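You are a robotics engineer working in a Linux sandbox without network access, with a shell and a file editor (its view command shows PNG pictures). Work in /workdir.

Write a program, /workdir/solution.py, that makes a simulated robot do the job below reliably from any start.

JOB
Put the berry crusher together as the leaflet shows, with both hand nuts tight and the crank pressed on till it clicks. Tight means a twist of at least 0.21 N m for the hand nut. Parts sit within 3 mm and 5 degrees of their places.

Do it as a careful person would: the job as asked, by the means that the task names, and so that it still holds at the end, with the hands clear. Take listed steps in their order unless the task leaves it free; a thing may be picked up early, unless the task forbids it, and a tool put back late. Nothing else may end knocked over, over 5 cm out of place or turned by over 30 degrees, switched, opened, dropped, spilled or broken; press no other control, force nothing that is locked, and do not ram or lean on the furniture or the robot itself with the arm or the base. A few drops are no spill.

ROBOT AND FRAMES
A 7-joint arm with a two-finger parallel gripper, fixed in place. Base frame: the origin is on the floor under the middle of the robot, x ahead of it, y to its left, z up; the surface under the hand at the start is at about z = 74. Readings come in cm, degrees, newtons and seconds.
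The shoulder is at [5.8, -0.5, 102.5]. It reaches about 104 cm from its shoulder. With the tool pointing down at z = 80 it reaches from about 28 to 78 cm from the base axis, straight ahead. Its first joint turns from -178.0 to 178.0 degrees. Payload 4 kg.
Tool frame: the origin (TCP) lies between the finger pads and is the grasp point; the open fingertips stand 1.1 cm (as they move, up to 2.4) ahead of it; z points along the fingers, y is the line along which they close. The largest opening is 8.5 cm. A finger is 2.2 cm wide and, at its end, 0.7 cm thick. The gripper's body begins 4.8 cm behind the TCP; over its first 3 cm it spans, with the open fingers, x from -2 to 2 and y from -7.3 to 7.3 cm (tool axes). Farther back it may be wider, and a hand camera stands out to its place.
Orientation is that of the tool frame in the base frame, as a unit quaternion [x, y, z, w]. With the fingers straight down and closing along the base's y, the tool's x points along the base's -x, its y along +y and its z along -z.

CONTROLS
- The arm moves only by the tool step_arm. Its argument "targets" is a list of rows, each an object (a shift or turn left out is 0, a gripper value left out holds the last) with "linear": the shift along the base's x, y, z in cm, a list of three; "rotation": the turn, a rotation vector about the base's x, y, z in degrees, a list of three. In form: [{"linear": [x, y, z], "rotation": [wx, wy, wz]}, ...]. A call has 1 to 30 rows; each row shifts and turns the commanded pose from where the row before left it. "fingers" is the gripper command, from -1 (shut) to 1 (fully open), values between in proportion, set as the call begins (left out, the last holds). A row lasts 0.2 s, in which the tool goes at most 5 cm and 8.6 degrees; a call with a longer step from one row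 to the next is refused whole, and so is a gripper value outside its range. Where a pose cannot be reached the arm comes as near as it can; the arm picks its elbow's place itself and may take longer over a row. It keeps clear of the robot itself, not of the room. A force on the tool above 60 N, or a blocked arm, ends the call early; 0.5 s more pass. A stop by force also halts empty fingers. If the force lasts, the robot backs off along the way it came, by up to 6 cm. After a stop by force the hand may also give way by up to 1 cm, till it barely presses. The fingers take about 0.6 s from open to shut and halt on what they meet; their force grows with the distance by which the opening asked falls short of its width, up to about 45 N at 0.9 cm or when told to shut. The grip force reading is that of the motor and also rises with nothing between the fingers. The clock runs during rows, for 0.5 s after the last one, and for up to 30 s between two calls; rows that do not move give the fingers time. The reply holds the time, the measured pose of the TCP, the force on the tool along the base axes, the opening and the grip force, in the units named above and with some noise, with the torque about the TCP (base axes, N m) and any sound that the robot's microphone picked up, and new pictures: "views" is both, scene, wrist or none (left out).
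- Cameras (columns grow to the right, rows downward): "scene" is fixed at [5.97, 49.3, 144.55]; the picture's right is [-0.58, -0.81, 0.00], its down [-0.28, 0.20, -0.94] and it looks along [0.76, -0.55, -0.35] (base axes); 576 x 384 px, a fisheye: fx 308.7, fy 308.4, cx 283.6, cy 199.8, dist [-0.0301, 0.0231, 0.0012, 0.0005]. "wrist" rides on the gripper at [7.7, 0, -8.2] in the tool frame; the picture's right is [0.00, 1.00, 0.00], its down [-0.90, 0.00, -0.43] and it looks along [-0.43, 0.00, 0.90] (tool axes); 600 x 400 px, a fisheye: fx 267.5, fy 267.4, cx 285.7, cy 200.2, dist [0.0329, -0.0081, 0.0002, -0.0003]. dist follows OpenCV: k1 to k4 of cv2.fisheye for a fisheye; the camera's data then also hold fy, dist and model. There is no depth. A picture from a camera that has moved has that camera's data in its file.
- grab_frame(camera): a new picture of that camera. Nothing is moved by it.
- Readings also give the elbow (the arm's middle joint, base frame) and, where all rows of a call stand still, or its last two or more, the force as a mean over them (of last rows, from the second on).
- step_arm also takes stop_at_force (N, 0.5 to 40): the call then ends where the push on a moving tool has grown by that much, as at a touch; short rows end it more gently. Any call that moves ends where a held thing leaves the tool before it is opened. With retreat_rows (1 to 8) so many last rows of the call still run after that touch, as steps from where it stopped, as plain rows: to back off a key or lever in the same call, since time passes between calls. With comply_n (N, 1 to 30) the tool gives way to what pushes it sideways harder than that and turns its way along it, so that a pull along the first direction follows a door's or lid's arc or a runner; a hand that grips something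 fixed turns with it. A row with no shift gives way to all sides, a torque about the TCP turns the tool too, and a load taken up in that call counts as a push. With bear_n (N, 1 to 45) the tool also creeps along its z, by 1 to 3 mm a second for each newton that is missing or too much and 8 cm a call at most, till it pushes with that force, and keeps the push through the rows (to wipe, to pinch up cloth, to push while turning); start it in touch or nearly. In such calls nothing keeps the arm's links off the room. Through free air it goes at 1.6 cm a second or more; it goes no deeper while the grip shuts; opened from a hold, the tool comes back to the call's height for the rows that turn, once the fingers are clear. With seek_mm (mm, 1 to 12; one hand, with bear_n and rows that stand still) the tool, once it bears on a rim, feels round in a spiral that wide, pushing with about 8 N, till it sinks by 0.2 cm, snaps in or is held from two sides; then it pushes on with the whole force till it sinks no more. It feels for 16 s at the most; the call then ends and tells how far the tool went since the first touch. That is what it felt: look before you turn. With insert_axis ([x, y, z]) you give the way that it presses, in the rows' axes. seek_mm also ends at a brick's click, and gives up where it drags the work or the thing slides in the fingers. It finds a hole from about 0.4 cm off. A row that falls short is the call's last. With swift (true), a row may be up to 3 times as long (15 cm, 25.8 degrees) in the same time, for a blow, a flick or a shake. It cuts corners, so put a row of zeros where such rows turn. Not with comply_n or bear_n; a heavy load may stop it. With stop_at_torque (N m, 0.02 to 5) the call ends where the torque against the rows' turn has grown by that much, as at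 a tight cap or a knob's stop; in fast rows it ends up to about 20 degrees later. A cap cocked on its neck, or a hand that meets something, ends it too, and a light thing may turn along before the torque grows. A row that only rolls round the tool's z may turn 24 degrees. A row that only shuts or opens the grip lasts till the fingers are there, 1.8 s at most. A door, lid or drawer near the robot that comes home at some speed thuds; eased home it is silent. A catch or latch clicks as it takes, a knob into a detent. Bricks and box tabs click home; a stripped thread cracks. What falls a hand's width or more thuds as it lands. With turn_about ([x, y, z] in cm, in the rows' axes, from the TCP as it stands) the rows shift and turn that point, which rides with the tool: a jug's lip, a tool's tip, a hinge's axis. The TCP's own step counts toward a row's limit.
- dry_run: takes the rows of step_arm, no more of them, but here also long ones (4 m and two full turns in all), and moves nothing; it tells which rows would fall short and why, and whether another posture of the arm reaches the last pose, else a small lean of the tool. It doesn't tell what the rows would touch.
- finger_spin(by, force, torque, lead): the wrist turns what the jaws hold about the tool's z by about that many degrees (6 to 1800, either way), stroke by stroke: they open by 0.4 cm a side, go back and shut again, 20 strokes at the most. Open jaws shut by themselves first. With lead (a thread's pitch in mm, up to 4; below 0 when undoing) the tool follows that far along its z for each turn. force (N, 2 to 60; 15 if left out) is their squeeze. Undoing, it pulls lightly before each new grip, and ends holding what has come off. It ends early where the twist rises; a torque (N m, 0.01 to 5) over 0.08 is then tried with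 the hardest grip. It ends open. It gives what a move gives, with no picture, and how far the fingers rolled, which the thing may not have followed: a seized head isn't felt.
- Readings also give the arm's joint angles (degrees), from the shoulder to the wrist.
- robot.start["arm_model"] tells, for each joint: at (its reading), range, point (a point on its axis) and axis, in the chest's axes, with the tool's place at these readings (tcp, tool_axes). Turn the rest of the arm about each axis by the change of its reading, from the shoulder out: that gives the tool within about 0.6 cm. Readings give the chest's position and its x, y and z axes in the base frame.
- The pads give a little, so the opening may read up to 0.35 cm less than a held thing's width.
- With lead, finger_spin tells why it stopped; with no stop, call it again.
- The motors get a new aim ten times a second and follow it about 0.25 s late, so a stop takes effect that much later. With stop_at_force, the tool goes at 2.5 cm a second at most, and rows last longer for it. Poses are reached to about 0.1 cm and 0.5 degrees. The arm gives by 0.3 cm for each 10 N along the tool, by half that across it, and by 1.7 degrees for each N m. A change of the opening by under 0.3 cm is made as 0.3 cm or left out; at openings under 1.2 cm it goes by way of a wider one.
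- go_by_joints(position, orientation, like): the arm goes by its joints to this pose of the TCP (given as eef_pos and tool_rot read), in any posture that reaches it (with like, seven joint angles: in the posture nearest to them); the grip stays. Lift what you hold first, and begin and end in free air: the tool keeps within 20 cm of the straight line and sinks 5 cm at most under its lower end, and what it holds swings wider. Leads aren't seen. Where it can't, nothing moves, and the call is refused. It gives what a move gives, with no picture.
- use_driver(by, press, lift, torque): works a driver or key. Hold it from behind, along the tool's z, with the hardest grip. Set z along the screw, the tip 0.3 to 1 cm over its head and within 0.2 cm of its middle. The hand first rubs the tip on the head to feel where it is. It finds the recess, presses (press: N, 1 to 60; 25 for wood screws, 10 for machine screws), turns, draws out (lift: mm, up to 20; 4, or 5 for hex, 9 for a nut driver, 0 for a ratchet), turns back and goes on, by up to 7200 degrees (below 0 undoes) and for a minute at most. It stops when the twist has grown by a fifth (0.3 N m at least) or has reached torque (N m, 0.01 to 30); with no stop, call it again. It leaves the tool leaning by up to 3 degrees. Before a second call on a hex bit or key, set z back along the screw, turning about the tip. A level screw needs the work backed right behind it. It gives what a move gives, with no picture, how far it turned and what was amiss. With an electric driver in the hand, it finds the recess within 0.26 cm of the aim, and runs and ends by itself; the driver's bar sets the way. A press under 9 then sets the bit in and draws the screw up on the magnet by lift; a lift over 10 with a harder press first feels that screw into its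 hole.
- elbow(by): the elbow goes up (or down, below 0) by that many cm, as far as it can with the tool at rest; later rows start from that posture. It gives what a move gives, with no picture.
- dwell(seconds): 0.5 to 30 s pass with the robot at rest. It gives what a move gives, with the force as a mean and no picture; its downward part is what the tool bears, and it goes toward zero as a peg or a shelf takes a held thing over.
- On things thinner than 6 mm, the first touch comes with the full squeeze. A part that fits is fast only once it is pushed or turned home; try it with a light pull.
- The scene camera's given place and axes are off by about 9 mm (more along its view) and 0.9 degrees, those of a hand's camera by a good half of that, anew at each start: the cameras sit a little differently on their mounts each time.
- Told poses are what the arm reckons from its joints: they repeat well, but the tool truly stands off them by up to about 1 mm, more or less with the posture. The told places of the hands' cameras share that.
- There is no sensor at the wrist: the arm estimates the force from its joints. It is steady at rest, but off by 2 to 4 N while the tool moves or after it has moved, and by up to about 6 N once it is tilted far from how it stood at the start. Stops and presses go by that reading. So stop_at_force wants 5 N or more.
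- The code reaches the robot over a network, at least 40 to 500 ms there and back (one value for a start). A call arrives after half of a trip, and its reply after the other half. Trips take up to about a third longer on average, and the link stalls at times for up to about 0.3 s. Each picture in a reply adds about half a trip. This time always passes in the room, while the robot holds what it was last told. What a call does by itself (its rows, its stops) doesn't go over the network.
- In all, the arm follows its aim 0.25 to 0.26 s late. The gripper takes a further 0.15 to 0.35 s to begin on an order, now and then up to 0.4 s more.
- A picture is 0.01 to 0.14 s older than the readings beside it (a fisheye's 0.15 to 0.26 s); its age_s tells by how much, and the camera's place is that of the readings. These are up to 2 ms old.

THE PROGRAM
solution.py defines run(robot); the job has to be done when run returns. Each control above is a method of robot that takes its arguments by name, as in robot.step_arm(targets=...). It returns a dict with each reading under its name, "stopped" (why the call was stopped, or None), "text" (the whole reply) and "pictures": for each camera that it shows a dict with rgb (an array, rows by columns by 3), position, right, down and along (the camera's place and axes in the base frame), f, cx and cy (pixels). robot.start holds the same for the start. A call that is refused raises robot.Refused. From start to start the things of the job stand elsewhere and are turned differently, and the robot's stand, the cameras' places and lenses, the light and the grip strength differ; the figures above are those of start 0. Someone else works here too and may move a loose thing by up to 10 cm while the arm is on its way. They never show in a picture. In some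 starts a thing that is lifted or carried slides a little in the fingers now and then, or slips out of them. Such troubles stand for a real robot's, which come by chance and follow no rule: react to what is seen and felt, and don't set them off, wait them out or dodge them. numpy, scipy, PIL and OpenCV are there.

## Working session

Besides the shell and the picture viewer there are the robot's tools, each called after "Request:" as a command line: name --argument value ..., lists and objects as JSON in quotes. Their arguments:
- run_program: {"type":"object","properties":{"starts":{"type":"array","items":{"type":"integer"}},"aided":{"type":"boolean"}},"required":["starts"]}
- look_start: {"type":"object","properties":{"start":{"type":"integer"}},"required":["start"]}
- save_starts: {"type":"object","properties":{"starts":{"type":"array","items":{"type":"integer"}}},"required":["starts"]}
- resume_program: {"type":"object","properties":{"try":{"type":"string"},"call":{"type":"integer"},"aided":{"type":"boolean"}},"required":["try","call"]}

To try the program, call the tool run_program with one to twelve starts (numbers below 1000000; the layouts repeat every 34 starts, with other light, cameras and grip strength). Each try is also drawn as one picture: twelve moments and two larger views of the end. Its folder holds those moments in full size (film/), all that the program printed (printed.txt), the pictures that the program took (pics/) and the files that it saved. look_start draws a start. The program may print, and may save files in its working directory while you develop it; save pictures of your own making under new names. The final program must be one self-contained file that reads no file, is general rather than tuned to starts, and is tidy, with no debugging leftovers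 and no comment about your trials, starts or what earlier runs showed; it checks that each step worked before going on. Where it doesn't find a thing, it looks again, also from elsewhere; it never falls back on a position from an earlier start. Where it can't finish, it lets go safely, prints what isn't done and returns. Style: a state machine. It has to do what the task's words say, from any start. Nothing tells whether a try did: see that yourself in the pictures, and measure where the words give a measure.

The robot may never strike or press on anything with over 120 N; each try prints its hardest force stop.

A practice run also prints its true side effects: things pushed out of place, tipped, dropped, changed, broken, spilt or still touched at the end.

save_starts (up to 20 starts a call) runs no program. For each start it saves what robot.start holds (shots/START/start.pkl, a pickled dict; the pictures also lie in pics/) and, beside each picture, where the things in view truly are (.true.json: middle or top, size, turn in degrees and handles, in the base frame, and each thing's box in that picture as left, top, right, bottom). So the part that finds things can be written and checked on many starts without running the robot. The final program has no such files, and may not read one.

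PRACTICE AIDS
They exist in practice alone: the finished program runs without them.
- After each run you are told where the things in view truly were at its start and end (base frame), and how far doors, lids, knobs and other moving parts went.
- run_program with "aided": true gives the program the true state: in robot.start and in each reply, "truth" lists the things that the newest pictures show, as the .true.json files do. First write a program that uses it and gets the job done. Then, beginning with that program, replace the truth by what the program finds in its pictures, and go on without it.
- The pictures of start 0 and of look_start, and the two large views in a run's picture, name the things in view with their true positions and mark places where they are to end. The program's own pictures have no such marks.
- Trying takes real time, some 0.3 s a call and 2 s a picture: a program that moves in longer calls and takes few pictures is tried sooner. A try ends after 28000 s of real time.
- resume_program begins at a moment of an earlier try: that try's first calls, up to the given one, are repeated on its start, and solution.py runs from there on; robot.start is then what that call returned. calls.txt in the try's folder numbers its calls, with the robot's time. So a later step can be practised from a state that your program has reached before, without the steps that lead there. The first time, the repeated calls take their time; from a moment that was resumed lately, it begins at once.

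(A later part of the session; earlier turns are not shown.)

```bash
cd /workdir; cat src/e_scene.py
```

```text
# ------------------------------------------------------- things on the table

FAINT_FIT, FAIR_FIT, GOOD_FIT = 0.33, 0.5, 0.72

# The directions of a part that can point up when it rests on the table, each with the number of regrasps
# that it takes to get it upright from there.
SIDES = {'bearing': ((Z, 0), (X, 1), (Y, 1), (-Z, 2)), 'keeper': ((Z, 0), (Y, 1), (X, 2), (-Z, 2)),
         'nut': ((Z, 0), ((0.97, 0, 0.24), 1), (-Z, 2)), 'board': ((Z, 0), (Y, 1), (X, 2)), 'crank': ()}

# The axis about which a part looks the same after each turn of so many degrees, apart from the upright one.
SYMMETRIES = {'board': (X, 180), 'idle roller': (Y, 3), 'drive roller': (Y, 3)}

Stance = collections.namedtuple('Stance', 'pose turns')


def lying(model, up):
    """The pose of a model that lies on the table with that direction of its own pointing up."""
    R = Rotation.align_vectors([Z], [up])[0].as_matrix()
    return pose(-R @ model.centre * [1, 1, 0] - Z * (model.vertices @ R[2]).min(), R)


class Thing:
    """A part or holder: its model, the colour and height that give it away, and its pose once found."""

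    def __init__(self, name, model, colour, height, period=360):
        self.name, self.model, self.colour, self.height, self.period = name, model, colour, height, period
        self.pose, self.last_seen, self.false_trails, self.fitted = None, None, [], False
        self.holder, self.home, self.in_holder = None, None, None
        self.sides = [Stance(lying(model, up), turns) for up, turns in SIDES.get(name, [(Z, 0)])]
        self.stances = [Stance(side.pose @ pose(turn=spin), side.turns) for side in self.sides
                        for spin in range(0, 360, period if abs(side.pose[2, 2]) < 0.9 else 360)]

    def held_by(self, holder, T):
        self.holder, self.home, self.in_holder = holder, holder, T
        return self

    @property
    def middle(self):
        return apply(self.pose, self.model.centre)

    @property
    def turns(self):
        """How many regrasps it takes to get it upright."""
        return max(self.stances, key=lambda s: s.pose[2, :3] @ self.pose[2, :3]).turns if self.stances else 0

    def levelled(self, T, table_z):
        """The most upright of the poses that look like this one, set square on the table if it is nearly so."""
        centre, (axis, step) = self.model.centre, SYMMETRIES.get(self.name, (Z, 360))
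        T = max((turned_about(T, rot(T[:3, :3] @ axis * angle), centre) for angle in range(0, 360, step)),
                key=lambda twin: twin[2, 2])
        for stance in self.stances:
            up, rise = T[:3, :3] @ stance.pose[2, :3], apply(T, centre)[2] - table_z - apply(stance.pose, centre)[2]
            if up[2] > math.cos(math.radians(5)) and rise < 0.3:
                return backed(turned_about(T, Rotation.align_vectors([Z], [up])[0].as_matrix(), centre), Z, rise)
        return T


class Scene:
    """Everything that stands on the table, and the search for it in the pictures."""
    CELL, REACH = 0.5, 90.0

    def __init__(self, shoulder):
        self.shoulder = shoulder
        self.frame = Thing('frame', frame_model(), 'green', 6)
        self.leaflet = Thing('leaflet', leaflet_model(), 'white', 0)
        cradle = Thing('cradle', cradle_model(), 'wood', 1.5)
        rest = Thing('crank rest', rest_model(), 'red', 8.8)
        stand = Thing('board stand', stand_model(), 'wood', 2.4, 180)
        bearing, board, keeper, nut = bearing_model(), board_model(), keeper_model(), nut_model()
        self.things = [
            self.frame, self.leaflet, Thing('hopper', hopper_model(), 'red', 3.6, 180), cradle, rest, stand,
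            Thing('idle roller', roller_model('black', 8.15), 'black', 3, 180).held_by(cradle, pose((-3.8, 0, 3.2))),
            Thing('drive roller', roller_model('steel', 10.15), 'steel', 3).held_by(cradle, pose((3.8, 0, 3.2))),
            Thing('crank', crank_model(), 'red', 1.3).held_by(rest, pose((0, 0, 8.3))),
            *(Thing('board', board, 'white', 0.4, 180).held_by(stand, pose((s * 2.21, 0, 0.8))) for s in SIGNS),
            *(Thing('bearing', bearing, 'brass', 1.8, 180) for _ in range(4)),
            *(Thing('nut', nut, 'black', 2.4, 72) for _ in range(2)),
            *(Thing('keeper', keeper, 'steel', 1.6, 180) for _ in range(2))]
        self.parts = [t for t in self.things if t not in (self.frame, self.leaflet, cradle, rest, stand)]
        self.cells = self.bare = self.top = self.explained = None
        self.sights = weakref.WeakKeyDictionary()

    def named(self, name):
        return [t for t in self.things if t.name == name]

    def members(self, holder):
        return [t for t in self.things if t.holder is holder]

    def missing(self):
        return [t for t in self.things[2:] if t.pose is None and t.holder is None]

    def loose(self):
        """What stands on the table by itself, and could be moved by someone."""
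        return [t for t in self.things[2:] if t.pose is not None and t.holder is None and not t.fitted]

    def others(self, *but, near=None, within=30.0):
        """(model, pose) of all that is found, but for the things named."""
        return [(t.model, t.pose) for t in self.things if t.pose is not None and t not in but
                and (near is None or np.linalg.norm(t.middle - near) < within + t.model.radius)]

    def put(self, thing, T):
        thing.pose = T
        for member in self.members(thing):
            member.pose = None if T is None else T @ member.in_holder

    def whole_model(self, thing):
        """The thing with all that it holds."""
        members = [(m.model, m.in_holder) for m in self.members(thing)]
        return group_model((thing.model, np.eye(4)), *members) if members else thing.model

    def open_cells(self, view, others):
        """The cells of the table's grid that a view shows."""
        points = self.cells.reshape(-1, 3) + Z
        known = self.sights.setdefault(view, {})
        if not known:
            index = np.flatnonzero(np.linalg.norm(points - view.camera[:3, 3], axis=1) < 60)
            known['all'] = index[view.shows(points[index])]
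        index, hidden = known['all'], np.zeros(len(known['all']), bool)
        for model, T in others:
            if T.tobytes() not in known:
                known[T.tobytes()] = model.hides(apply(inv(T), points[index]), apply(inv(T), view.camera[:3, 3]), 0.3)
            hidden |= known[T.tobytes()]
        return index[~hidden]

    def heat(self, views, colour, height, others):
        """A map of the table: how much each spot, at that height, shows the colour in all views of it."""
        points = self.cells.reshape(-1, 3) + height * Z
        total, weight = np.zeros(len(points)), np.full(len(points), 0.05)
        for view in views:
            index = self.open_cells(view, others)
            if len(index):
                nearness = (30 / np.linalg.norm(points[index] - view.camera[:3, 3], axis=1)) ** 3
                total[index] += nearness * sample(view.colours[colour], view.project(points[index]))
                weight[index] += nearness
        return (total / weight).reshape(self.cells.shape[:2]).astype(np.float32)

    def map_table(self, views):
        """Lay a grid round the frame, and mark where it shows bare table."""
        ticks = [np.arange(-half, half, self.CELL) for half in (45, 70)]
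        local = np.stack([*np.meshgrid(*ticks, indexing='ij'), np.zeros((len(ticks[0]), len(ticks[1])))], axis=-1)
        self.cells = apply(self.frame.pose, local)
        self.bare = self.heat(views, 'table', 0, [(self.frame.model, self.frame.pose)])
        clear = cv2.morphologyEx((self.bare > 0.6).astype(np.uint8), cv2.MORPH_OPEN, np.ones((5, 5)))
        _, labels, stats, _ = cv2.connectedComponentsWithStats(clear)
        rows, columns = np.nonzero(labels == 1 + stats[1:, cv2.CC_STAT_AREA].argmax())
        self.top = np.zeros(self.bare.shape, bool)
        self.top[rows.min() + 3:rows.max() - 2, columns.min() + 6:columns.max() - 3] = True
        self.top &= np.linalg.norm((self.cells - self.shoulder)[..., :2], axis=2) < self.REACH

    def on_map(self, image, points):
        local = apply(inv(self.frame.pose), points)[..., :2] - apply(inv(self.frame.pose), self.cells[0, 0])[:2]
        cell = np.clip(np.rint(local / self.CELL).astype(int), 0, np.array(image.shape) - 1)
        return image[cell[..., 0], cell[..., 1]]

    def covered(self, things, margin=0.0):
        """A map of the table: where these things stand."""
        mask, origin = np.zeros(self.bare.shape, np.uint8), apply(inv(self.frame.pose), self.cells[0, 0])
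        for thing in things:
            if thing.pose is not None:
                corners = (apply(inv(self.frame.pose) @ thing.pose, thing.model.vertices) - origin) / self.CELL
                cv2.fillConvexPoly(mask, cv2.convexHull(np.rint(corners[:, 1::-1]).astype(np.int32)), 1)
        return cv2.distanceTransform(1 - mask, cv2.DIST_L2, 5) * self.CELL <= margin

    def room(self, but, clear_of=None):
        """A map of the table: how far each spot is from anything else, known or unknown."""
        free = self.explained & ~self.covered(t for t in self.things if t is not but)
        if clear_of:
            free &= ~self.covered([clear_of], 3)
        return cv2.distanceTransform(free.astype(np.uint8), cv2.DIST_L2, 5) * self.CELL

    def take_stock(self, views):
        """Find what is still missing, and mark where the table holds nothing else."""
        self.map_table(views)
        self.find_leaflet(views)
        for thing in self.missing():
            self.find(views, thing)
        self.explained = self.top & ((self.bare > 0.4) | self.covered(self.things, 4))

    def find_leaflet(self, views):
        """Its foot is the one long straight edge with bare table in front and at both ends."""
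        along = np.linspace(-19.5, 19.5, 27)
        front = [(x, y, 0) for x in (-0.5, -2) for y in along]
        ends = [(x, s * y, 0) for x in (0.5, 1.5) for y in (22, 23.5) for s in SIGNS]
        sheet = [(x, y, 0) for x in (0.5, 2) for y in along]
        shifts = (level_grid(16, 0.5) + 22 * X) @ self.frame.pose[:3, :3].T
        best = (-np.inf, None)
        for yaw in range(-40, 41, 2):
            T = self.frame.pose @ pose(turn=yaw)
            score = sum(w * self.on_map(self.bare, apply(T, p) + shifts[:, None]).mean(axis=1)
                        for w, p in ((1, front), (0.5, ends), (-1.5, sheet)))
            best = best_of([best, (score.max(), nudged(T, np.r_[shifts[score.argmax()], 0, 0, 0]))])
        if best[0] > 0.5:
            self.leaflet.pose = refine(views, self.leaflet.model, best[1], ON_TABLE, self.others(self.leaflet))
            local = apply(inv(self.leaflet.pose), self.cells)
            self.top &= (local[..., 0] < -1.5) | (np.abs(local[..., 1]) > 23)

    def spots(self, views, thing, model, others, near=None):
        """The likeliest places of a thing, going by its colour."""
        size = max(3, round(0.9 * min(np.ptp(model.vertices[:, :2], axis=0)) / self.CELL) | 1)
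        heat = self.heat(views, thing.colour, thing.height, others) * self.top
        if near is not None:
            heat *= np.linalg.norm((self.cells - near)[..., :2], axis=2) < 15
        heat, found = smeared(heat, size) - smeared(heat, 3 * size), []
        while len(found) < 8 and heat.max() > max(0.03, 0.15 * found[0][1] if found else 0):
            found.append((self.cells[np.unravel_index(heat.argmax(), heat.shape)], heat.max()))
            heat[np.linalg.norm(self.cells - found[-1][0], axis=2) < max(2.5, 0.8 * model.radius)] = 0
        return [spot for spot, _ in found]

    @staticmethod
    def best_views(views, probe, others):
        """The three views that show these points best."""
        merit = [v.shows(probe, others).mean() ** 2 / np.linalg.norm(v.camera[:3, 3] - probe[0]) for v in views]
        return [views[k] for k in np.argsort(merit)[::-1][:3]]

    @staticmethod
    def overlap(model, T, others):
        """The greatest share of a model that lies inside one of the others."""
        inner = apply(T, model.face_points - 0.12 * model.face_normals)
        return max([other.contains(apply(inv(at), inner)).mean() for other, at in others], default=0.0)

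    def match(self, views, thing, model, side, spot, most_overlap=0.1):
        """The best fit of a thing's model that rests on one of its sides near a spot: (quality from 0 to 1, pose)."""
        others = self.others(thing, *self.members(thing), near=spot, within=15)
        views = self.best_views(views, spot + apply(side.pose, model.probe), others)
        fine = min(1.0, np.linalg.norm(views[0].camera[:3, 3] - spot) / 30)
        span = np.linalg.norm(np.ptp(apply(side.pose, model.vertices)[:, :2], axis=0)) / 2
        circle = thing.period if abs(side.pose[2, 2]) > 0.9 else 360
        starts = [pose(spot, yaw) @ side.pose for yaw in np.arange(0, circle, fine * min(15, math.degrees(0.7 / span)))]
        rough = search(views[:1], model, starts, level_grid(0.8 + 0.3 * span, fine * (0.25 + 0.02 * span)), others)
        best = (0.0, None)
        for _, T in search(views, model, [T for _, T in rough[:8]], level_grid(0.6, fine * 0.2), others)[:3]:
            T = refine(views, model, T, ON_TABLE, others)
            if self.overlap(model, T, others) < most_overlap:
                best = best_of([best, (quality(views, model, T, others) - 0.02 * side.turns, T)])
        return best

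    def match_freely(self, views, part, guesses):
        """The best fit of a part in any attitude, since it may lie on or against something: (quality, pose)."""
        model, others = part.model, self.others(part, near=part.middle, within=15)
        views = self.best_views(views, apply(part.pose, model.probe), others)
        sight = unit(views[0].camera[:3, 3] - part.middle)
        starts = [pose(part.middle - R @ model.centre, R) for R in Rotation.random(700, 0).as_matrix()]
        rough = search(views[:1], model, starts, level_grid(0.8 + 0.2 * model.radius, 0.2), others)
        fits = [T for _, T in rough[:30]] + guesses
        for angle, depth, keep in ((12, 2.0, 12), (8, 0.8, 6), (4, 0.4, 4)):
            shifts = np.vstack([level_grid(angle / 30, angle / 60) + sight * d for d in np.linspace(-depth, depth, 13)])
            turns = [rot(axis * angle) for axis in (0 * X, X, Y, Z, -X, -Y, -Z)]
            tried = [search(views, model, [turned_about(T, R, model.centre) for R in turns], shifts, others)[0]
                     for T in fits]
            fits = [T for _, T in sorted(tried, key=lambda fit: -fit[0])[:keep]]
        fits = [refine(views, model, T, FREE, others, reaches=(6, 5, 4, 3, 2, 2)) for T in fits]
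        floor = self.frame.pose[2, 3] - 0.3
        return best_of([(0.0, None)] + [
            (quality(views, model, T, others), T) for T in fits
            if apply(T, model.vertices)[:, 2].min() > floor and self.overlap(model, T, others) < 0.1])

    def find(self, views, thing, near=None, fallen=False):
        """Search the views for one thing; a part that has fallen may lie on any side, or not quite level."""
        model, best = self.whole_model(thing), (FAINT_FIT if fallen else FAIR_FIT, None)
        for spot in self.spots(views, thing, model, self.others(thing, *self.members(thing)), near):
            doubt = 0.15 * sum(np.linalg.norm((spot - trail)[:2]) < model.radius + 1 for trail in thing.false_trails)
            for side in thing.sides if fallen else thing.sides[:1]:
                fit, T = self.match(views, thing, model, side, spot, 0.35 if fallen else 0.1)
                best = best_of([best, (fit - doubt, T)])
            if best[0] > GOOD_FIT:
                break
        self.put(thing, best[1])
        return best[1] is not None

    def settle(self, views, part):
        """Tell from close views how a part lies. Gives False if nothing fits."""
        spot = np.r_[part.middle[:2], self.frame.pose[2, 3]]
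        level = [self.match(views, part, part.model, side, spot) for side in part.sides]
        fit, T = best_of([*level, self.match_freely(views, part, [part.pose] + [T for fit, T in level if fit > 0])])
        if fit < FAIR_FIT:
            part.false_trails.append(spot)
        part.pose = None if fit < FAIR_FIT else part.levelled(T, spot[2])
        return part.pose is not None

    def confirm(self, views, thing, enough, just_seen=False):
        """Fit a thing anew at or near its known pose. Gives False if the views don't show it there well enough."""
        others = self.others(thing, near=thing.middle, within=10)
        spread = np.minimum(ON_TABLE, np.repeat([0.1, 2.0], 3)) if just_seen else ON_TABLE
        T = refine(views, thing.model, thing.pose, spread, others, reaches=(3, 2, 2))
        options = [(quality(views, thing.model, T, others, enough_seen=0.3), T)]
        doubt = 0.3 if just_seen else max(0.15, 0.6 * (1 - options[0][0])) if options[0][0] > enough else 0.07
        starts = [turned_about(thing.pose, rot(Z * yaw), thing.model.centre) for yaw in range(-9, 10, 3)]
        for _, T in search(views, thing.model, starts, level_grid(2, 0.1), others)[:3]:
            T = refine(views, thing.model, T, ON_TABLE, others)
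            options.append((quality(views, thing.model, T, others) - doubt, T))
        fit, T = best_of(options)
        if fit > enough:
            thing.pose = T
        return fit > enough

    def in_sight(self, eye, thing):
        """The share of a thing that nothing else on the table hides from there."""
        points = apply(thing.pose, thing.model.probe)
        hidden = [model.hides(apply(inv(T), points), apply(inv(T), eye))
                  for model, T in self.others(thing, near=thing.middle, within=15)]
        return 1 - np.any(hidden, axis=0).mean()

    def seems_gone(self, view, thing):
        """Whether a view shows a thing's place well, and the thing isn't there."""
        others = self.others(thing, near=thing.middle, within=10)
        edges, colour, share = agreement([view], thing.model, thing.pose, others)
        return share > 0.8 and edges < 0.3 and colour < 0.3

    def find_again(self, views, thing, near=None):
        """Follow a thing to where it has been moved, if the views show that."""
        known = thing.pose
        if not self.find(views, thing, near):
            self.put(thing, known)

    def find_at_home(self, views, part, near):
        """Search for a part in its holder."""
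        part.holder = part.home
        self.find_again(views, part.home, near)
        if part.pose is None or not self.confirm(views, part, (FAIR_FIT + GOOD_FIT) / 2):
            part.holder = part.pose = None
        return part.pose is not None

    def forget(self, thing):
        if thing.pose is not None:
            thing.last_seen = thing.middle
        self.put(thing, None)
```

```bash
cd /workdir; cat src/c_vision.py; ls runs | tail -30; dev/lg 024_start22 207 400 | cut -c1-220 | head -80
```

```text
# -------------------------------------------------------------------- vision

def soft(value, low, high):
    """0 at low, 1 at high, linear in between."""
    return np.clip((value - low) / (high - low), 0, 1)


def smeared(image, size):
    return cv2.blur(cv2.blur(image, (size, size)), (size, size))


def sample(image, uv):
    count = uv[..., 0].size
    flat = np.resize(uv.astype(np.float32), (count // 1000 + 1, min(count, 1000), 2))
    got = cv2.remap(image, flat, None, cv2.INTER_LINEAR, borderMode=cv2.BORDER_REPLICATE)
    return got.reshape(-1, *image.shape[2:])[:count].reshape(uv.shape[:-1] + image.shape[2:])


def told_camera(picture):
    axes = np.array([picture['right'], picture['down'], picture['along']], float).T
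    return pose(picture['position'], Rotation.from_matrix(axes).as_matrix())


class Rig:
    """What is known of the hand's camera and of the table under it."""

    def __init__(self, picture, tool):
        self.told = inv(tool) @ told_camera(picture)
        self.camera = self.told.copy()
        self.table_z = 74.0
        self.table_colour = None


class View:
    """One picture of the hand's camera."""
    BINS = 8

    def __init__(self, rig, picture, width):
        self.rig, self.width = rig, round(min(max(width, 0.0), FULL_OPENING), 1)
        self.tool = told_camera(picture) @ inv(rig.told)
        self.focal = np.array([picture['f'], picture.get('fy', picture['f'])])
        self.middle = np.array([picture['cx'], picture['cy']])
        self.distortion = [float(k) for k in picture.get('dist', np.zeros(4))]
        self.rgb = np.asarray(picture['rgb'])
        self.size = np.array(self.rgb.shape[1::-1])

    @property
    def camera(self):
        return self.tool @ self.rig.camera

    def _stretch(self, angle):
        k, a2 = self.distortion, angle * angle
        return 1 + a2 * (k[0] + a2 * (k[1] + a2 * (k[2] + a2 * k[3])))

    def pixels(self, x, y, z):
        """Column and row of points given in the camera's axes."""
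        radius = np.sqrt(x * x + y * y) + 1e-9
        angle = np.minimum(np.arctan2(radius, z), 1.7)
        scale = angle * self._stretch(angle) / radius
        return [c + f * w * scale for c, f, w in zip(self.middle.tolist(), self.focal.tolist(), (x, y))]

    def project(self, points):
        return np.stack(self.pixels(*np.moveaxis(apply(inv(self.camera), points), -1, 0)), axis=-1)

    def on_level(self, uv, z):
        """Where the rays through these pixels meet a level plane."""
        p = (np.asarray(uv, float) - self.middle) / self.focal
        bent = np.linalg.norm(p, axis=-1, keepdims=True) + 1e-9
        angle = bent
        for _ in range(5):
            angle = bent / self._stretch(angle)
        ray = np.concatenate([p * np.sin(angle) / bent, np.cos(angle)], axis=-1) @ self.camera[:3, :3].T
        eye = self.camera[:3, 3]
        return eye + ray * (z - eye[2]) / np.minimum(ray[..., 2:], -1e-3)

    def shows(self, points, others=(), hand_margin=0.06):
        """Which points are in the picture and hidden neither by the hand nor by the other things."""
        uv = self.project(points)
        seen = ((uv > 5) & (uv < self.size - 6)).all(axis=1)
        seen &= np.linalg.norm((uv - self.middle) / self.focal, axis=1) < 1.07
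        blockers = [(model, T, -0.03) for model, T in others]
        if hand_margin is not None:
            blockers += [(pads_model(self.width), self.tool, hand_margin),
                         (linkage_model(self.width), self.tool, hand_margin + 0.1)]
        for model, T, grow in blockers:
            if seen.any():
                back = inv(T)
                seen[seen] = ~model.hides(apply(back, points[seen]), apply(back, self.camera[:3, 3]), grow)
        return seen

    def table(self):
        """The colour of the bare table in this picture."""
        pixels = self.rgb[:self.size[1] * 2 // 3:4, ::4].reshape(-1, 3).astype(np.float32) + 1
        tint = np.log(pixels[:, [0, 2]] / pixels[:, 1:2])
        bright = pixels[:, 1] > 0.6 * np.percentile(pixels[:, 1], 90)
        if self.rig.table_colour is None:
            like = bright & (tint[:, 0] - tint[:, 1] > 0.15) & (np.abs(tint[:, 0] - 0.08) < 0.2)
        else:
            known = np.log(self.rig.table_colour[[0, 2]] / self.rig.table_colour[1])
            like = bright & (np.linalg.norm(tint - known, axis=1) < 0.08)
        if like.sum() < 300:
            return np.median(pixels[bright], axis=0) if self.rig.table_colour is None else self.rig.table_colour
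        return np.median(pixels[like], axis=0)

    def image(self):
        """Brightness and two stressed colour differences, on a scale where the table is 1."""
        rgb = cv2.GaussianBlur(self.rgb.astype(np.float32), (0, 0), 0.6) / self.table.astype(np.float32)
        mix = np.array([[0.3, 0.5, 0.2], [1.0, -1.0, 0.0], [0.6, 0.6, -1.2]], np.float32)
        return cv2.transform(rgb, mix)

    def colours(self):
        """For each colour of the kit, how much each pixel looks like it."""
        rgb = cv2.GaussianBlur(self.rgb.astype(np.float32), (0, 0), 0.9) / self.table.astype(np.float32) + 0.03
        red, blue = np.log(rgb[..., 0] / rgb[..., 1]), np.log(rgb[..., 2] / rgb[..., 1])
        light = rgb[..., 1]
        bare = ((np.abs(red) < 0.06) & (np.abs(blue + 0.03) < 0.07) & (light > 0.5)).astype(np.float32)
        red, blue = (tint - smeared(tint * bare, 61) / (smeared(bare, 61) + 0.05) for tint in (red, blue))
        plain = soft(np.abs(red + 0.02), 0.2, 0.12)
        grey = soft(blue, 0.025, 0.075) * plain
        return {'green': soft(red, -0.13, -0.28),
                'red': soft(red, 0.25, 0.45) * soft(blue, -0.4, -0.25),
                'brass': soft(blue, -0.35, -0.6) * soft(red, 0.6, 0.45),
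                'wood': soft(red - blue, 0.08, 0.2) * soft(blue, -0.6, -0.42) * soft(red, 0.4, 0.3),
                'black': plain * np.maximum(soft(light, 0.6, 0.42) * soft(blue, -0.08, 0.02),
                                            soft(light, 0.95, 0.65) * soft(blue, 0.05, 0.1)),
                'steel': grey * soft(light, 0.3, 0.5),
                'mirror': 0.5 + 0.5 * grey,
                'white': grey * soft(light, 0.45, 0.65),
                'table': soft(np.hypot(red, blue), 0.075, 0.035) * soft(light, 0.4, 0.55)}

    def edge_maps(self):
        """For each direction, how clearly an edge with that normal runs near each pixel."""
        image = cv2.GaussianBlur(self.image, (0, 0), 0.7)
        gx, gy = cv2.Sobel(image, cv2.CV_32F, 1, 0) / 8, cv2.Sobel(image, cv2.CV_32F, 0, 1) / 8
        c, s = np.sum(gx * gx - gy * gy, axis=2), 2 * np.sum(gx * gy, axis=2)
        strength = np.sqrt(np.hypot(c, s))
        clear = soft(strength, 0.01, 0.045)
        maps = []
        for k in range(self.BINS):
            double = 2 * math.pi * k / self.BINS
            agree = (c * math.cos(double) + s * math.sin(double)) / (strength ** 2 + 1e-9)
            maps.append(cv2.GaussianBlur(clear * soft(agree, 0.3, 0.85), (0, 0), 1.0))
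        return np.array(maps)


class Outline:
    """The edges and faces of a model that one view should show."""

    def __init__(self, view, model, T, others=(), hand_margin=0.06):
        self.view, self.model, self.T, self.context = view, model, T, (others, hand_margin)
        self.eye = apply(inv(T), view.camera[:3, 3])
        index, outer = model.edges_seen_from(self.eye)
        seen = view.shows(apply(T, model.points[index]), others, hand_margin)
        self.share = seen.mean() if len(seen) else 0.0
        index, self.clear = index[seen], outer[seen] * 1.0
        self.local = model.points[index]
        if model.polished:
            one_lit = self._lit(self.local, model.n1[index]) != self._lit(self.local, model.n2[index])
            self.clear = np.where(one_lit, 1.0, 0.3 * self.clear)
        self.points = apply(T, self.local)
        self.uv = view.project(self.points)
        along = unit(view.project(apply(T, self.local + 0.01 * model.tangents[index])) - self.uv)
        self.normals = along[:, ::-1] * [1, -1]
        self.weights = np.maximum(self.clear, 0.3)

    def _lit(self, points, normals):
        """Which polished faces show their own colour; the others face away or mirror the table."""
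        towards = unit(self.eye - points)
        facing = np.sum(towards * normals, axis=1, keepdims=True)
        return (facing[:, 0] > 0) & ((2 * facing * normals - towards) @ self.T[2, :3] > 0)

    def faces(self):
        model, index = self.model, self.model.faces_seen_from(self.eye)
        colours = model.face_colours[index]
        if model.polished:
            lit = self._lit(model.face_points[index], model.face_normals[index])
            keep = lit | (np.arange(len(index)) % 8 == 0)
            index, colours = index[keep], np.where(lit, colours, 'mirror')[keep]
        some = slice(None, None, len(index) // 100 + 1)
        points, colours = model.face_points[index[some]], colours[some]
        seen = self.view.shows(apply(self.T, points), *self.context)
        return points[seen], colours[seen]

    def _pixels(self, local, shifts):
        back = inv(self.view.camera)
        points, shifts = apply(back @ self.T, local).astype(np.float32), (shifts @ back[:3, :3].T).astype(np.float32)
        u, v = self.view.pixels(*(points.T[:, None] + shifts.T[:, :, None]))
        return (np.clip(w + 0.5, 0, size - 1).astype(np.int32) for w, size in zip((u, v), self.view.size.tolist()))

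    def edge_scores(self, shifts):
        """How well the edges match at each of these small shifts, from 0 to 1."""
        some = slice(None, None, len(self.local) // 160 + 1)
        u, v = self._pixels(self.local[some], shifts)
        direction = np.arctan2(self.normals[some, 1], self.normals[some, 0]) / math.pi
        found = self.view.edge_maps[np.rint(direction * View.BINS).astype(int) % View.BINS, v, u]
        return found @ self.weights[some] / self.weights[some].sum()

    def colour_scores(self, shifts):
        local, colours = self.faces
        if not len(local):
            return np.zeros(len(shifts))
        u, v = self._pixels(local, shifts)
        return sum(self.view.colours[c][v[:, colours == c], u[:, colours == c]].sum(axis=1)
                   for c in set(colours)) / len(local)

    def offsets(self, reach):
        """Pixels from each sample to the nearest clear edge along its normal, and that edge's weight."""
        steps = np.arange(-reach - 1, reach + 1.01, 0.5)
        line = self.uv[:, None] + steps[:, None] * self.normals[:, None]
        side = self.normals[:, None, ::-1] * [1, -1]
        profile = sum(sample(self.view.image, line + k * side) for k in (-1, 0, 1)) / 3
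        slope = np.linalg.norm(profile[:, 2:] - profile[:, :-2], axis=2)
        peaks = (slope[:, 1:-1] >= slope[:, :-2]) & (slope[:, 1:-1] > slope[:, 2:])
        appeal = peaks * np.sqrt(slope[:, 1:-1]) * np.exp(-(steps[2:-2] / reach) ** 2)
        row, best = np.arange(len(slope)), appeal.argmax(axis=1) + 1
        before, top, after = slope[row, best - 1], slope[row, best], slope[row, best + 1]
        offset = steps[1:-1][best] + np.clip(0.25 * (before - after) / np.minimum(before - 2 * top + after, -1e-6),
                                             -0.25, 0.25)
        return offset, soft(top, 0.012, 0.05) * peaks.any(axis=1) * self.weights

    def slopes(self, origin, axes):
        """Pixels along the normals for each cm and degree that the thing moves about origin, in those axes."""
        push = np.stack([np.sum((self.view.project(self.points + 0.01 * a) - self.uv) * self.normals, axis=1)
                         for a in np.eye(3)], axis=1) / 0.01
        return np.hstack([push @ axes, np.radians(np.cross(self.points - origin, push)) @ axes])


def robust_step(slopes, offsets, weights, prior, drift, reach):
    """A least-squares step that discounts stray edges; prior holds each unknown's spread about -drift."""
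    stiffness, step = 1 / np.square(prior), np.zeros(len(prior))
    for scale in np.geomspace(reach, max(0.45, reach / 4), 6):
        w = weights / (1 + ((offsets - slopes @ step) / scale) ** 2) ** 2
        step = np.linalg.solve(slopes.T @ (slopes * w[:, None]) + np.diag(stiffness),
                               slopes.T @ (w * offsets) - stiffness * drift)
    return step


ON_TABLE, FREE = (1.0, 1.0, 0.001, 0.001, 0.001, 20.0), (1.0, 1.0, 1.0, 20.0, 20.0, 20.0)


def refine(views, model, T, spread, others=(), reaches=(4, 3, 2, 2), axes=np.eye(3), hand_margin=0.06):
    """Fit a model's pose to the edges in the views; spread is how far it may shift and turn in those axes."""
    drift = np.zeros(6)
    for reach in reaches:
        outlines = [o for o in (Outline(v, model, T, others, hand_margin) for v in views) if len(o.uv) > 5]
        if not outlines:
            break
        offsets, weights = np.concatenate([o.offsets(reach) for o in outlines], axis=1)
        slopes = np.vstack([o.slopes(T[:3, 3], axes) for o in outlines])
        step = robust_step(slopes, offsets, weights, np.array(spread, float), drift, reach)
        drift += step
        T = nudged(T, np.r_[axes @ step[:3], axes @ step[3:]])
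    return T


def agreement(views, model, T, others=(), hand_margin=0.06):
    """The shares of a model's outline and of its colours that the views bear out, and how much of it they show."""
    outlines = [o for o in (Outline(v, model, T, others, hand_margin) for v in views) if o.clear.sum() > 8]
    if not outlines:
        return 0.0, 0.0, 0.0
    hits, counts = 0.0, [o.clear.sum() for o in outlines]
    for o in outlines:
        offset, weight = o.offsets(2.5)
        hits += ((np.abs(offset) < 1.0) * np.minimum(1, 2 * weight / o.weights)) @ o.clear
    colour = np.average([o.colour_scores(np.zeros((1, 3)))[0] for o in outlines], weights=counts)
    return hits / sum(counts), colour, max(o.share for o in outlines)


def quality(views, model, T, others=(), enough_seen=0.6):
    """How well the views bear out a model at a pose, from 0 to 1."""
    edges, colour, share = agreement(views, model, T, others)
    return (0.65 * edges + 0.35 * colour) * min(1.0, share / enough_seen)


def search(views, model, starts, shifts, others=(), hand_margin=0.06):
    """Try each start pose at each shift. Gives (score, pose) for each start's best shift, the best first."""
    results = []
    for T in starts:
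        total, weight = np.zeros(len(shifts)), 0.15
        for o in (Outline(v, model, T, others, hand_margin) for v in views):
            if len(o.uv) > 10:
                total += o.share * (o.edge_scores(shifts) + 0.7 * o.colour_scores(shifts))
                weight += o.share
        results.append((total.max() / weight, pose(T[:3, 3] + shifts[total.argmax()], T[:3, :3])))
    return sorted(results, key=lambda r: -r[0])


def level_grid(reach, step):
    ticks = np.arange(-reach, reach + step / 2, step)
    return np.array([(x, y, 0) for x in ticks for y in ticks])


def find_pads(views):
    """Shift the camera on its mount until the finger pads are where the pictures show them."""
    rig, ticks = views[0].rig, np.arange(-2.1, 2.11, 0.15)
    shifts = np.array(list(itertools.product(ticks, repeat=3)))
    total = 0
    for view in views:
        o = Outline(view, pads_model(view.width), view.tool, [(linkage_model(view.width), view.tool)], None)
        turned = shifts @ view.tool[:3, :3].T
        total = total + o.edge_scores(turned) + 0.5 * o.colour_scores(turned)
    rig.camera[:3, 3] -= shifts[np.argmax(total)]


def calibrate(views, frame_model_, frame, reaches=(7, 5, 4, 3, 2, 2, 2)):
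    """Fit the camera's mount and the frame's pose together, to the edges of the frame and the pads."""
    rig = views[0].rig
    prior = np.r_[np.full(3, 1.0), np.full(3, 2.0), 2, 2, 1, 0.02, 0.02, 10, np.full(3 * len(views), 0.012)]
    drift = np.zeros(len(prior))
    for reach in reaches:
        blocks, measured = [], []
        for i, view in enumerate(views):
            tool = view.tool
            for o in (Outline(view, frame_model_, nudged(frame, np.r_[drift[12 + 3 * i:15 + 3 * i], 0, 0, 0])),
                      Outline(view, pads_model(view.width), tool, [(linkage_model(view.width), tool)], None)):
                if len(o.uv) < 10:
                    continue
                block = np.zeros((len(o.uv), len(prior)))
                block[:, :6] = -o.slopes(view.camera[:3, 3], tool[:3, :3])
                offsets, weights = o.offsets(reach)
                if o.model is frame_model_:
                    block[:, 6:12] = o.slopes(frame[:3, 3], np.eye(3))
                    block[:, 12 + 3 * i:15 + 3 * i] = block[:, 6:9]
                else:
                    weights = weights * o.clear
                blocks.append(block)
                measured.append((offsets, weights))
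        step = robust_step(np.vstack(blocks), *np.concatenate(measured, axis=1), prior, drift, reach)
        drift += step
        rig.camera, frame = nudged(rig.camera, step[:6]), nudged(frame, step[6:12])
    return frame


def colour_patches(view, colour, z, least_area):
    """Patches of a colour, as seen on a level plane: (middle, area in cm2), the largest first."""
    mask = (view.colours[colour] > 0.5).astype(np.uint8)
    count, labels, stats, middles = cv2.connectedComponentsWithStats(mask)
    found = []
    for k in np.flatnonzero(stats[1:, cv2.CC_STAT_AREA] >= 10) + 1:
        middle, right, below = view.on_level(middles[k] + [[0, 0], [1, 0], [0, 1]], z)
        area = stats[k, cv2.CC_STAT_AREA] * np.linalg.norm(np.cross(right - middle, below - middle))
        if area >= least_area and np.linalg.norm(middle - view.camera[:3, 3]) < 110:
            found.append((middle, area))
    return sorted(found, key=lambda f: -f[1])


017_start35
017_start47
018_start35
019_start37
019_start38
019_start41
019_start42
019_start44
019_start45
019_start46
019_start50
019_start59
019_start60
019_start61
019_start67
020_start45
021_start48
021_start49
021_start51
021_start52
021_start53
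021_start78
022_start16
022_start20
022_start21
022_start22
022_start24
022_start8
023_start22
024_start22
> choose #207 t=655 bearing
> drag #207 t=655 bearing
 #208 {fingers: -1.0} 18 z 88.03 F [-0.99, 1.09, -1.27] Tz -0.19 w 0.0 g 26.3 |
 #210 {saf: 7} 17 z 79.56 F [-0.2, 2.0, 0.4] Tz -0.26 w 0.0 g 26.8 | stopped in row 5: forceg
 #211 {saf: 25} 15 z 79.21 F [-0.3, 0.7, -1.1] Tz -0.32 w 0.0 g 26.9 |
> look_for #213 t=674 bearing
 found (array([42.99, 6.99, 75.7 ]), array([ 0., 0., -1.]), -179) last [44.19 6.75 75.55] cpu 2.1
> examine #215 t=685 bearing
 found (array([43.86, 7.14, 75.92]), array([-0.59, -0.81, 0.01]), -180) last [44.19 6.75 75.55] cpu 11.9
> choose #218 t=704 bearing
> drag #218 t=704 bearing
 #219 {fingers: -1.0} 13 z 89.44 F [-0.08, 0.49, -0.43] Tz -0.27 w 0.0 g 29.3 |
 #221 {saf: 7} 16 z 80.25 F [-0.6, -0.4, 2.2] Tz -0.17 w 0.0 g 29.8 | stopped in row 8: forceg
 #222 {saf: 25} 15 z 79.83 F [0.2, -0.8, -0.4] Tz -0.16 w 0.0 g 29.5 |
> look_for #224 t=731 bearing
 found (array([43.58, 7.17, 75.57]), array([ 0., 1., -0.]), -3) last [43.86 7.14 75.92] cpu 3.9
> examine #226 t=741 bearing
 found (array([44.14, 7.14, 75.91]), array([-0.46, -0.89, -0.04]), -180) last [43.86 7.14 75.92] cpu 12.2
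> choose #232 t=768 bearing
> look_for #232 t=768 bearing
 found (array([44.27, 7.27, 74.99]), array([ 1., -0., 0.]), -133) last [44.14 7.14 75.91] cpu 2.4
> examine #235 t=794 bearing
 found (array([44.12, 7.12, 75.89]), array([ 0.45, 0.89, -0.02]), 0) last [44.14 7.14 75.91] cpu 14.0
> choose #238 t=812 bearing
> drag #238 t=812 bearing
 #239 {fingers: -1.0} 13 z 89.54 F [-1.15, -0.87, -0.18] Tz 0.02 w 0.0 g 29.9 |
 #241 {saf: 7} 16 z 79.83 F [-2.4, -0.8, 2.0] Tz -0.06 w 0.0 g 29.7 | stopped in row 11: force
 #242 {saf: 25} 15 z 79.55 F [0.7, -1.5, -0.5] Tz -0.23 w 0.0 g 29.3 |
> look_for #244 t=843 bearing
 found (array([43.96, 6.98, 75.7 ]), array([-0., -0., 1.]), 159) last [44.12 7.12 75.89] cpu 4.0
> examine #253 t=868 bearing
 found (array([44.12, 7.14, 75.92]), array([-0.45, -0.89, -0.04]), 179) last [44.12 7.12 75.89] cpu 13.1
> choose #258 t=892 bearing
> drag #258 t=892 bearing
 #260 {fingers: -1.0} 13 z 89.50 F [0.54, -0.31, 0.51] Tz -0.3 w 0.0 g 29.1 |
 #262 {saf: 7} 16 z 79.97 F [-1.1, -0.6, 1.9] Tz -0.19 w 0.0 g 28.5 | stopped in row 9: forceg
 #263 {saf: 25} 15 z 79.66 F [1.4, 0.1, 0.8] Tz -0.32 w 0.0 g 29.0 |
> look_for #265 t=922 bearing
 found (array([43.59, 7.18, 75.56]), array([ 0., 1., -0.]), -3) last [44.12 7.14 75.92] cpu 2.6
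> examine #267 t=932 bearing
 found (array([44.13, 7.13, 75.9 ]), array([-0.45, -0.89, -0.05]), 179) last [44.12 7.14 75.92] cpu 13.2
> choose #273 t=957 bearing
> look_for #273 t=957 bearing
 found (array([44.26, 7.24, 74.99]), array([ 1., -0., 0.]), -130) last [44.13 7.13 75.9 ] cpu 3.3
> examine #276 t=985 bearing
 found (array([44.12, 7.16, 75.88]), array([ 0.45, 0.9 , -0.01]), -1) last [44.13 7.13 75.9 ] cpu 17.3
> choose #279 t=1003 bearing
> drag #279 t=1003 bearing
 #280 {fingers: -1.0} 13 z 89.39 F [0.89, -0.83, -0.66] Tz -0.11 w 0.0 g 30.1 |
 #282 {saf: 7} 16 z 79.85 F [1.0, -0.1, 1.9] Tz -0.28 w 0.0 g 29.5 | stopped in row 10: force
 #283 {saf: 25} 15 z 79.56 F [0.6, -0.9, -0.9] Tz -0.23 w 0.0 g 30.3 |
> look_for #285 t=1037 bearing
 found (array([43.41, 6.98, 75.7 ]), array([ 0., -0., -1.]), 0) last [44.12 7.16 75.88] cpu 2.1
> examine #287 t=1048 bearing
 found (array([44.12, 7.15, 75.89]), array([ 0.44, 0.9 , -0.01]), -1) last [44.12 7.16 75.88] cpu 16.7
> choose #290 t=1069 bearing
> drag #290 t=1069 bearing
 #292 {fingers: -1.0} 13 z 89.48 F [-0.31, -1.02, -0.16] Tz -0.06 w 0.0 g 24.6 |
 #294 {saf: 7} 17 z 79.91 F [-0.5, 0.6, 2.0] Tz -0.26 w 0.0 g 24.9 | stopped in row 11: force
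 #295 {saf: 25} 15 z 79.58 F [2.6, 0.3, -0.8] Tz -0.4 w 0.0 g 24.8 |
> look_for #297 t=1104 bearing
 found (array([44.08, 7.79, 75.7 ]), array([-0., 0., 1.]), 89) last [44.12 7.15 75.89] cpu 4.9
> examine #304 t=1126 bearing
 found (array([44.12, 7.13, 75.85]), array([ 0.45, 0.89, -0.05]), -1) last [44.12 7.15 75.89] cpu 13.4
> choose #307 t=1147 bearing
> finish #307 t=1147 bearing
```

```bash
cd /workdir; cat /tmp/t13.py; cat dev/harness.py; python3 dev/show.py 024_start22 304 303 -o -z 2>&1 | tail -3
```

```text
exec(open('/workdir/dev/harness.py').read())
for run,N in (('022_start22',207),('022_start24',189),('022_start24',133)):
  for n,job,d in jobs(run,'choose'):
    if n!=N: continue
    t=[t for t in job.scene.named('bearing') if not t.fitted][0]; t0=time.time(); r=job.planner.dragging(t)
    print(run,t.middle,None if r is None else (r[0][:3,3],r[0][:3,2],(r[1]-r[0])[:3,3]),round(time.time()-t0,1))
import sys; _argv=sys.argv; sys.argv=sys.argv[:1]
exec(open('/workdir/dev/show.py').read()); sys.argv=_argv
_src=open('/workdir/dev/t_log.py').read()
def d6(A,B):
    D=inv(A)@B; return '%s %s'%(D[:3,3].round(2),rotvec(D).round(1))
LOG=[]
exec(_src[_src.index('def restore'):_src.index('def run(robot)')])
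class Stub:
    class Refused(Exception): pass
_cache={}
def jobs(run,*states):
    """yields (n, job, d) at each entry of those states"""
    if run not in _cache:
        d=pickle.load(open(f'/workdir/runs/{run}/log.pkl','rb')); r=Stub(); r.start=d['start']; _cache[run]=d,Assembly(r)
    d,job=_cache[run]
    for i,(n,st,snap) in enumerate(d['snaps']):
        if st in states:
            restore(job,snap,d); job.next=[s for _,s,_ in d['snaps'][i+1:i+6] if not s.startswith('tool_')]; job.pic=snap['pic']
            job.pics=lambda k: View(job.rig,d['log'][snap['pic']+k]['pic'],d['log'][snap['pic']+k]['width'])
            job.snap_after=d['snaps'][i+1][2] if i+1<len(d['snaps']) else None
            yield n,job,d
RUNS=[os.path.basename(p[:-8]) for p in sorted(glob.glob('/workdir/runs/*/log.pkl')) if p>='/workdir/runs/014' and '015' not in p] if (os:=__import__('os')) else []
```

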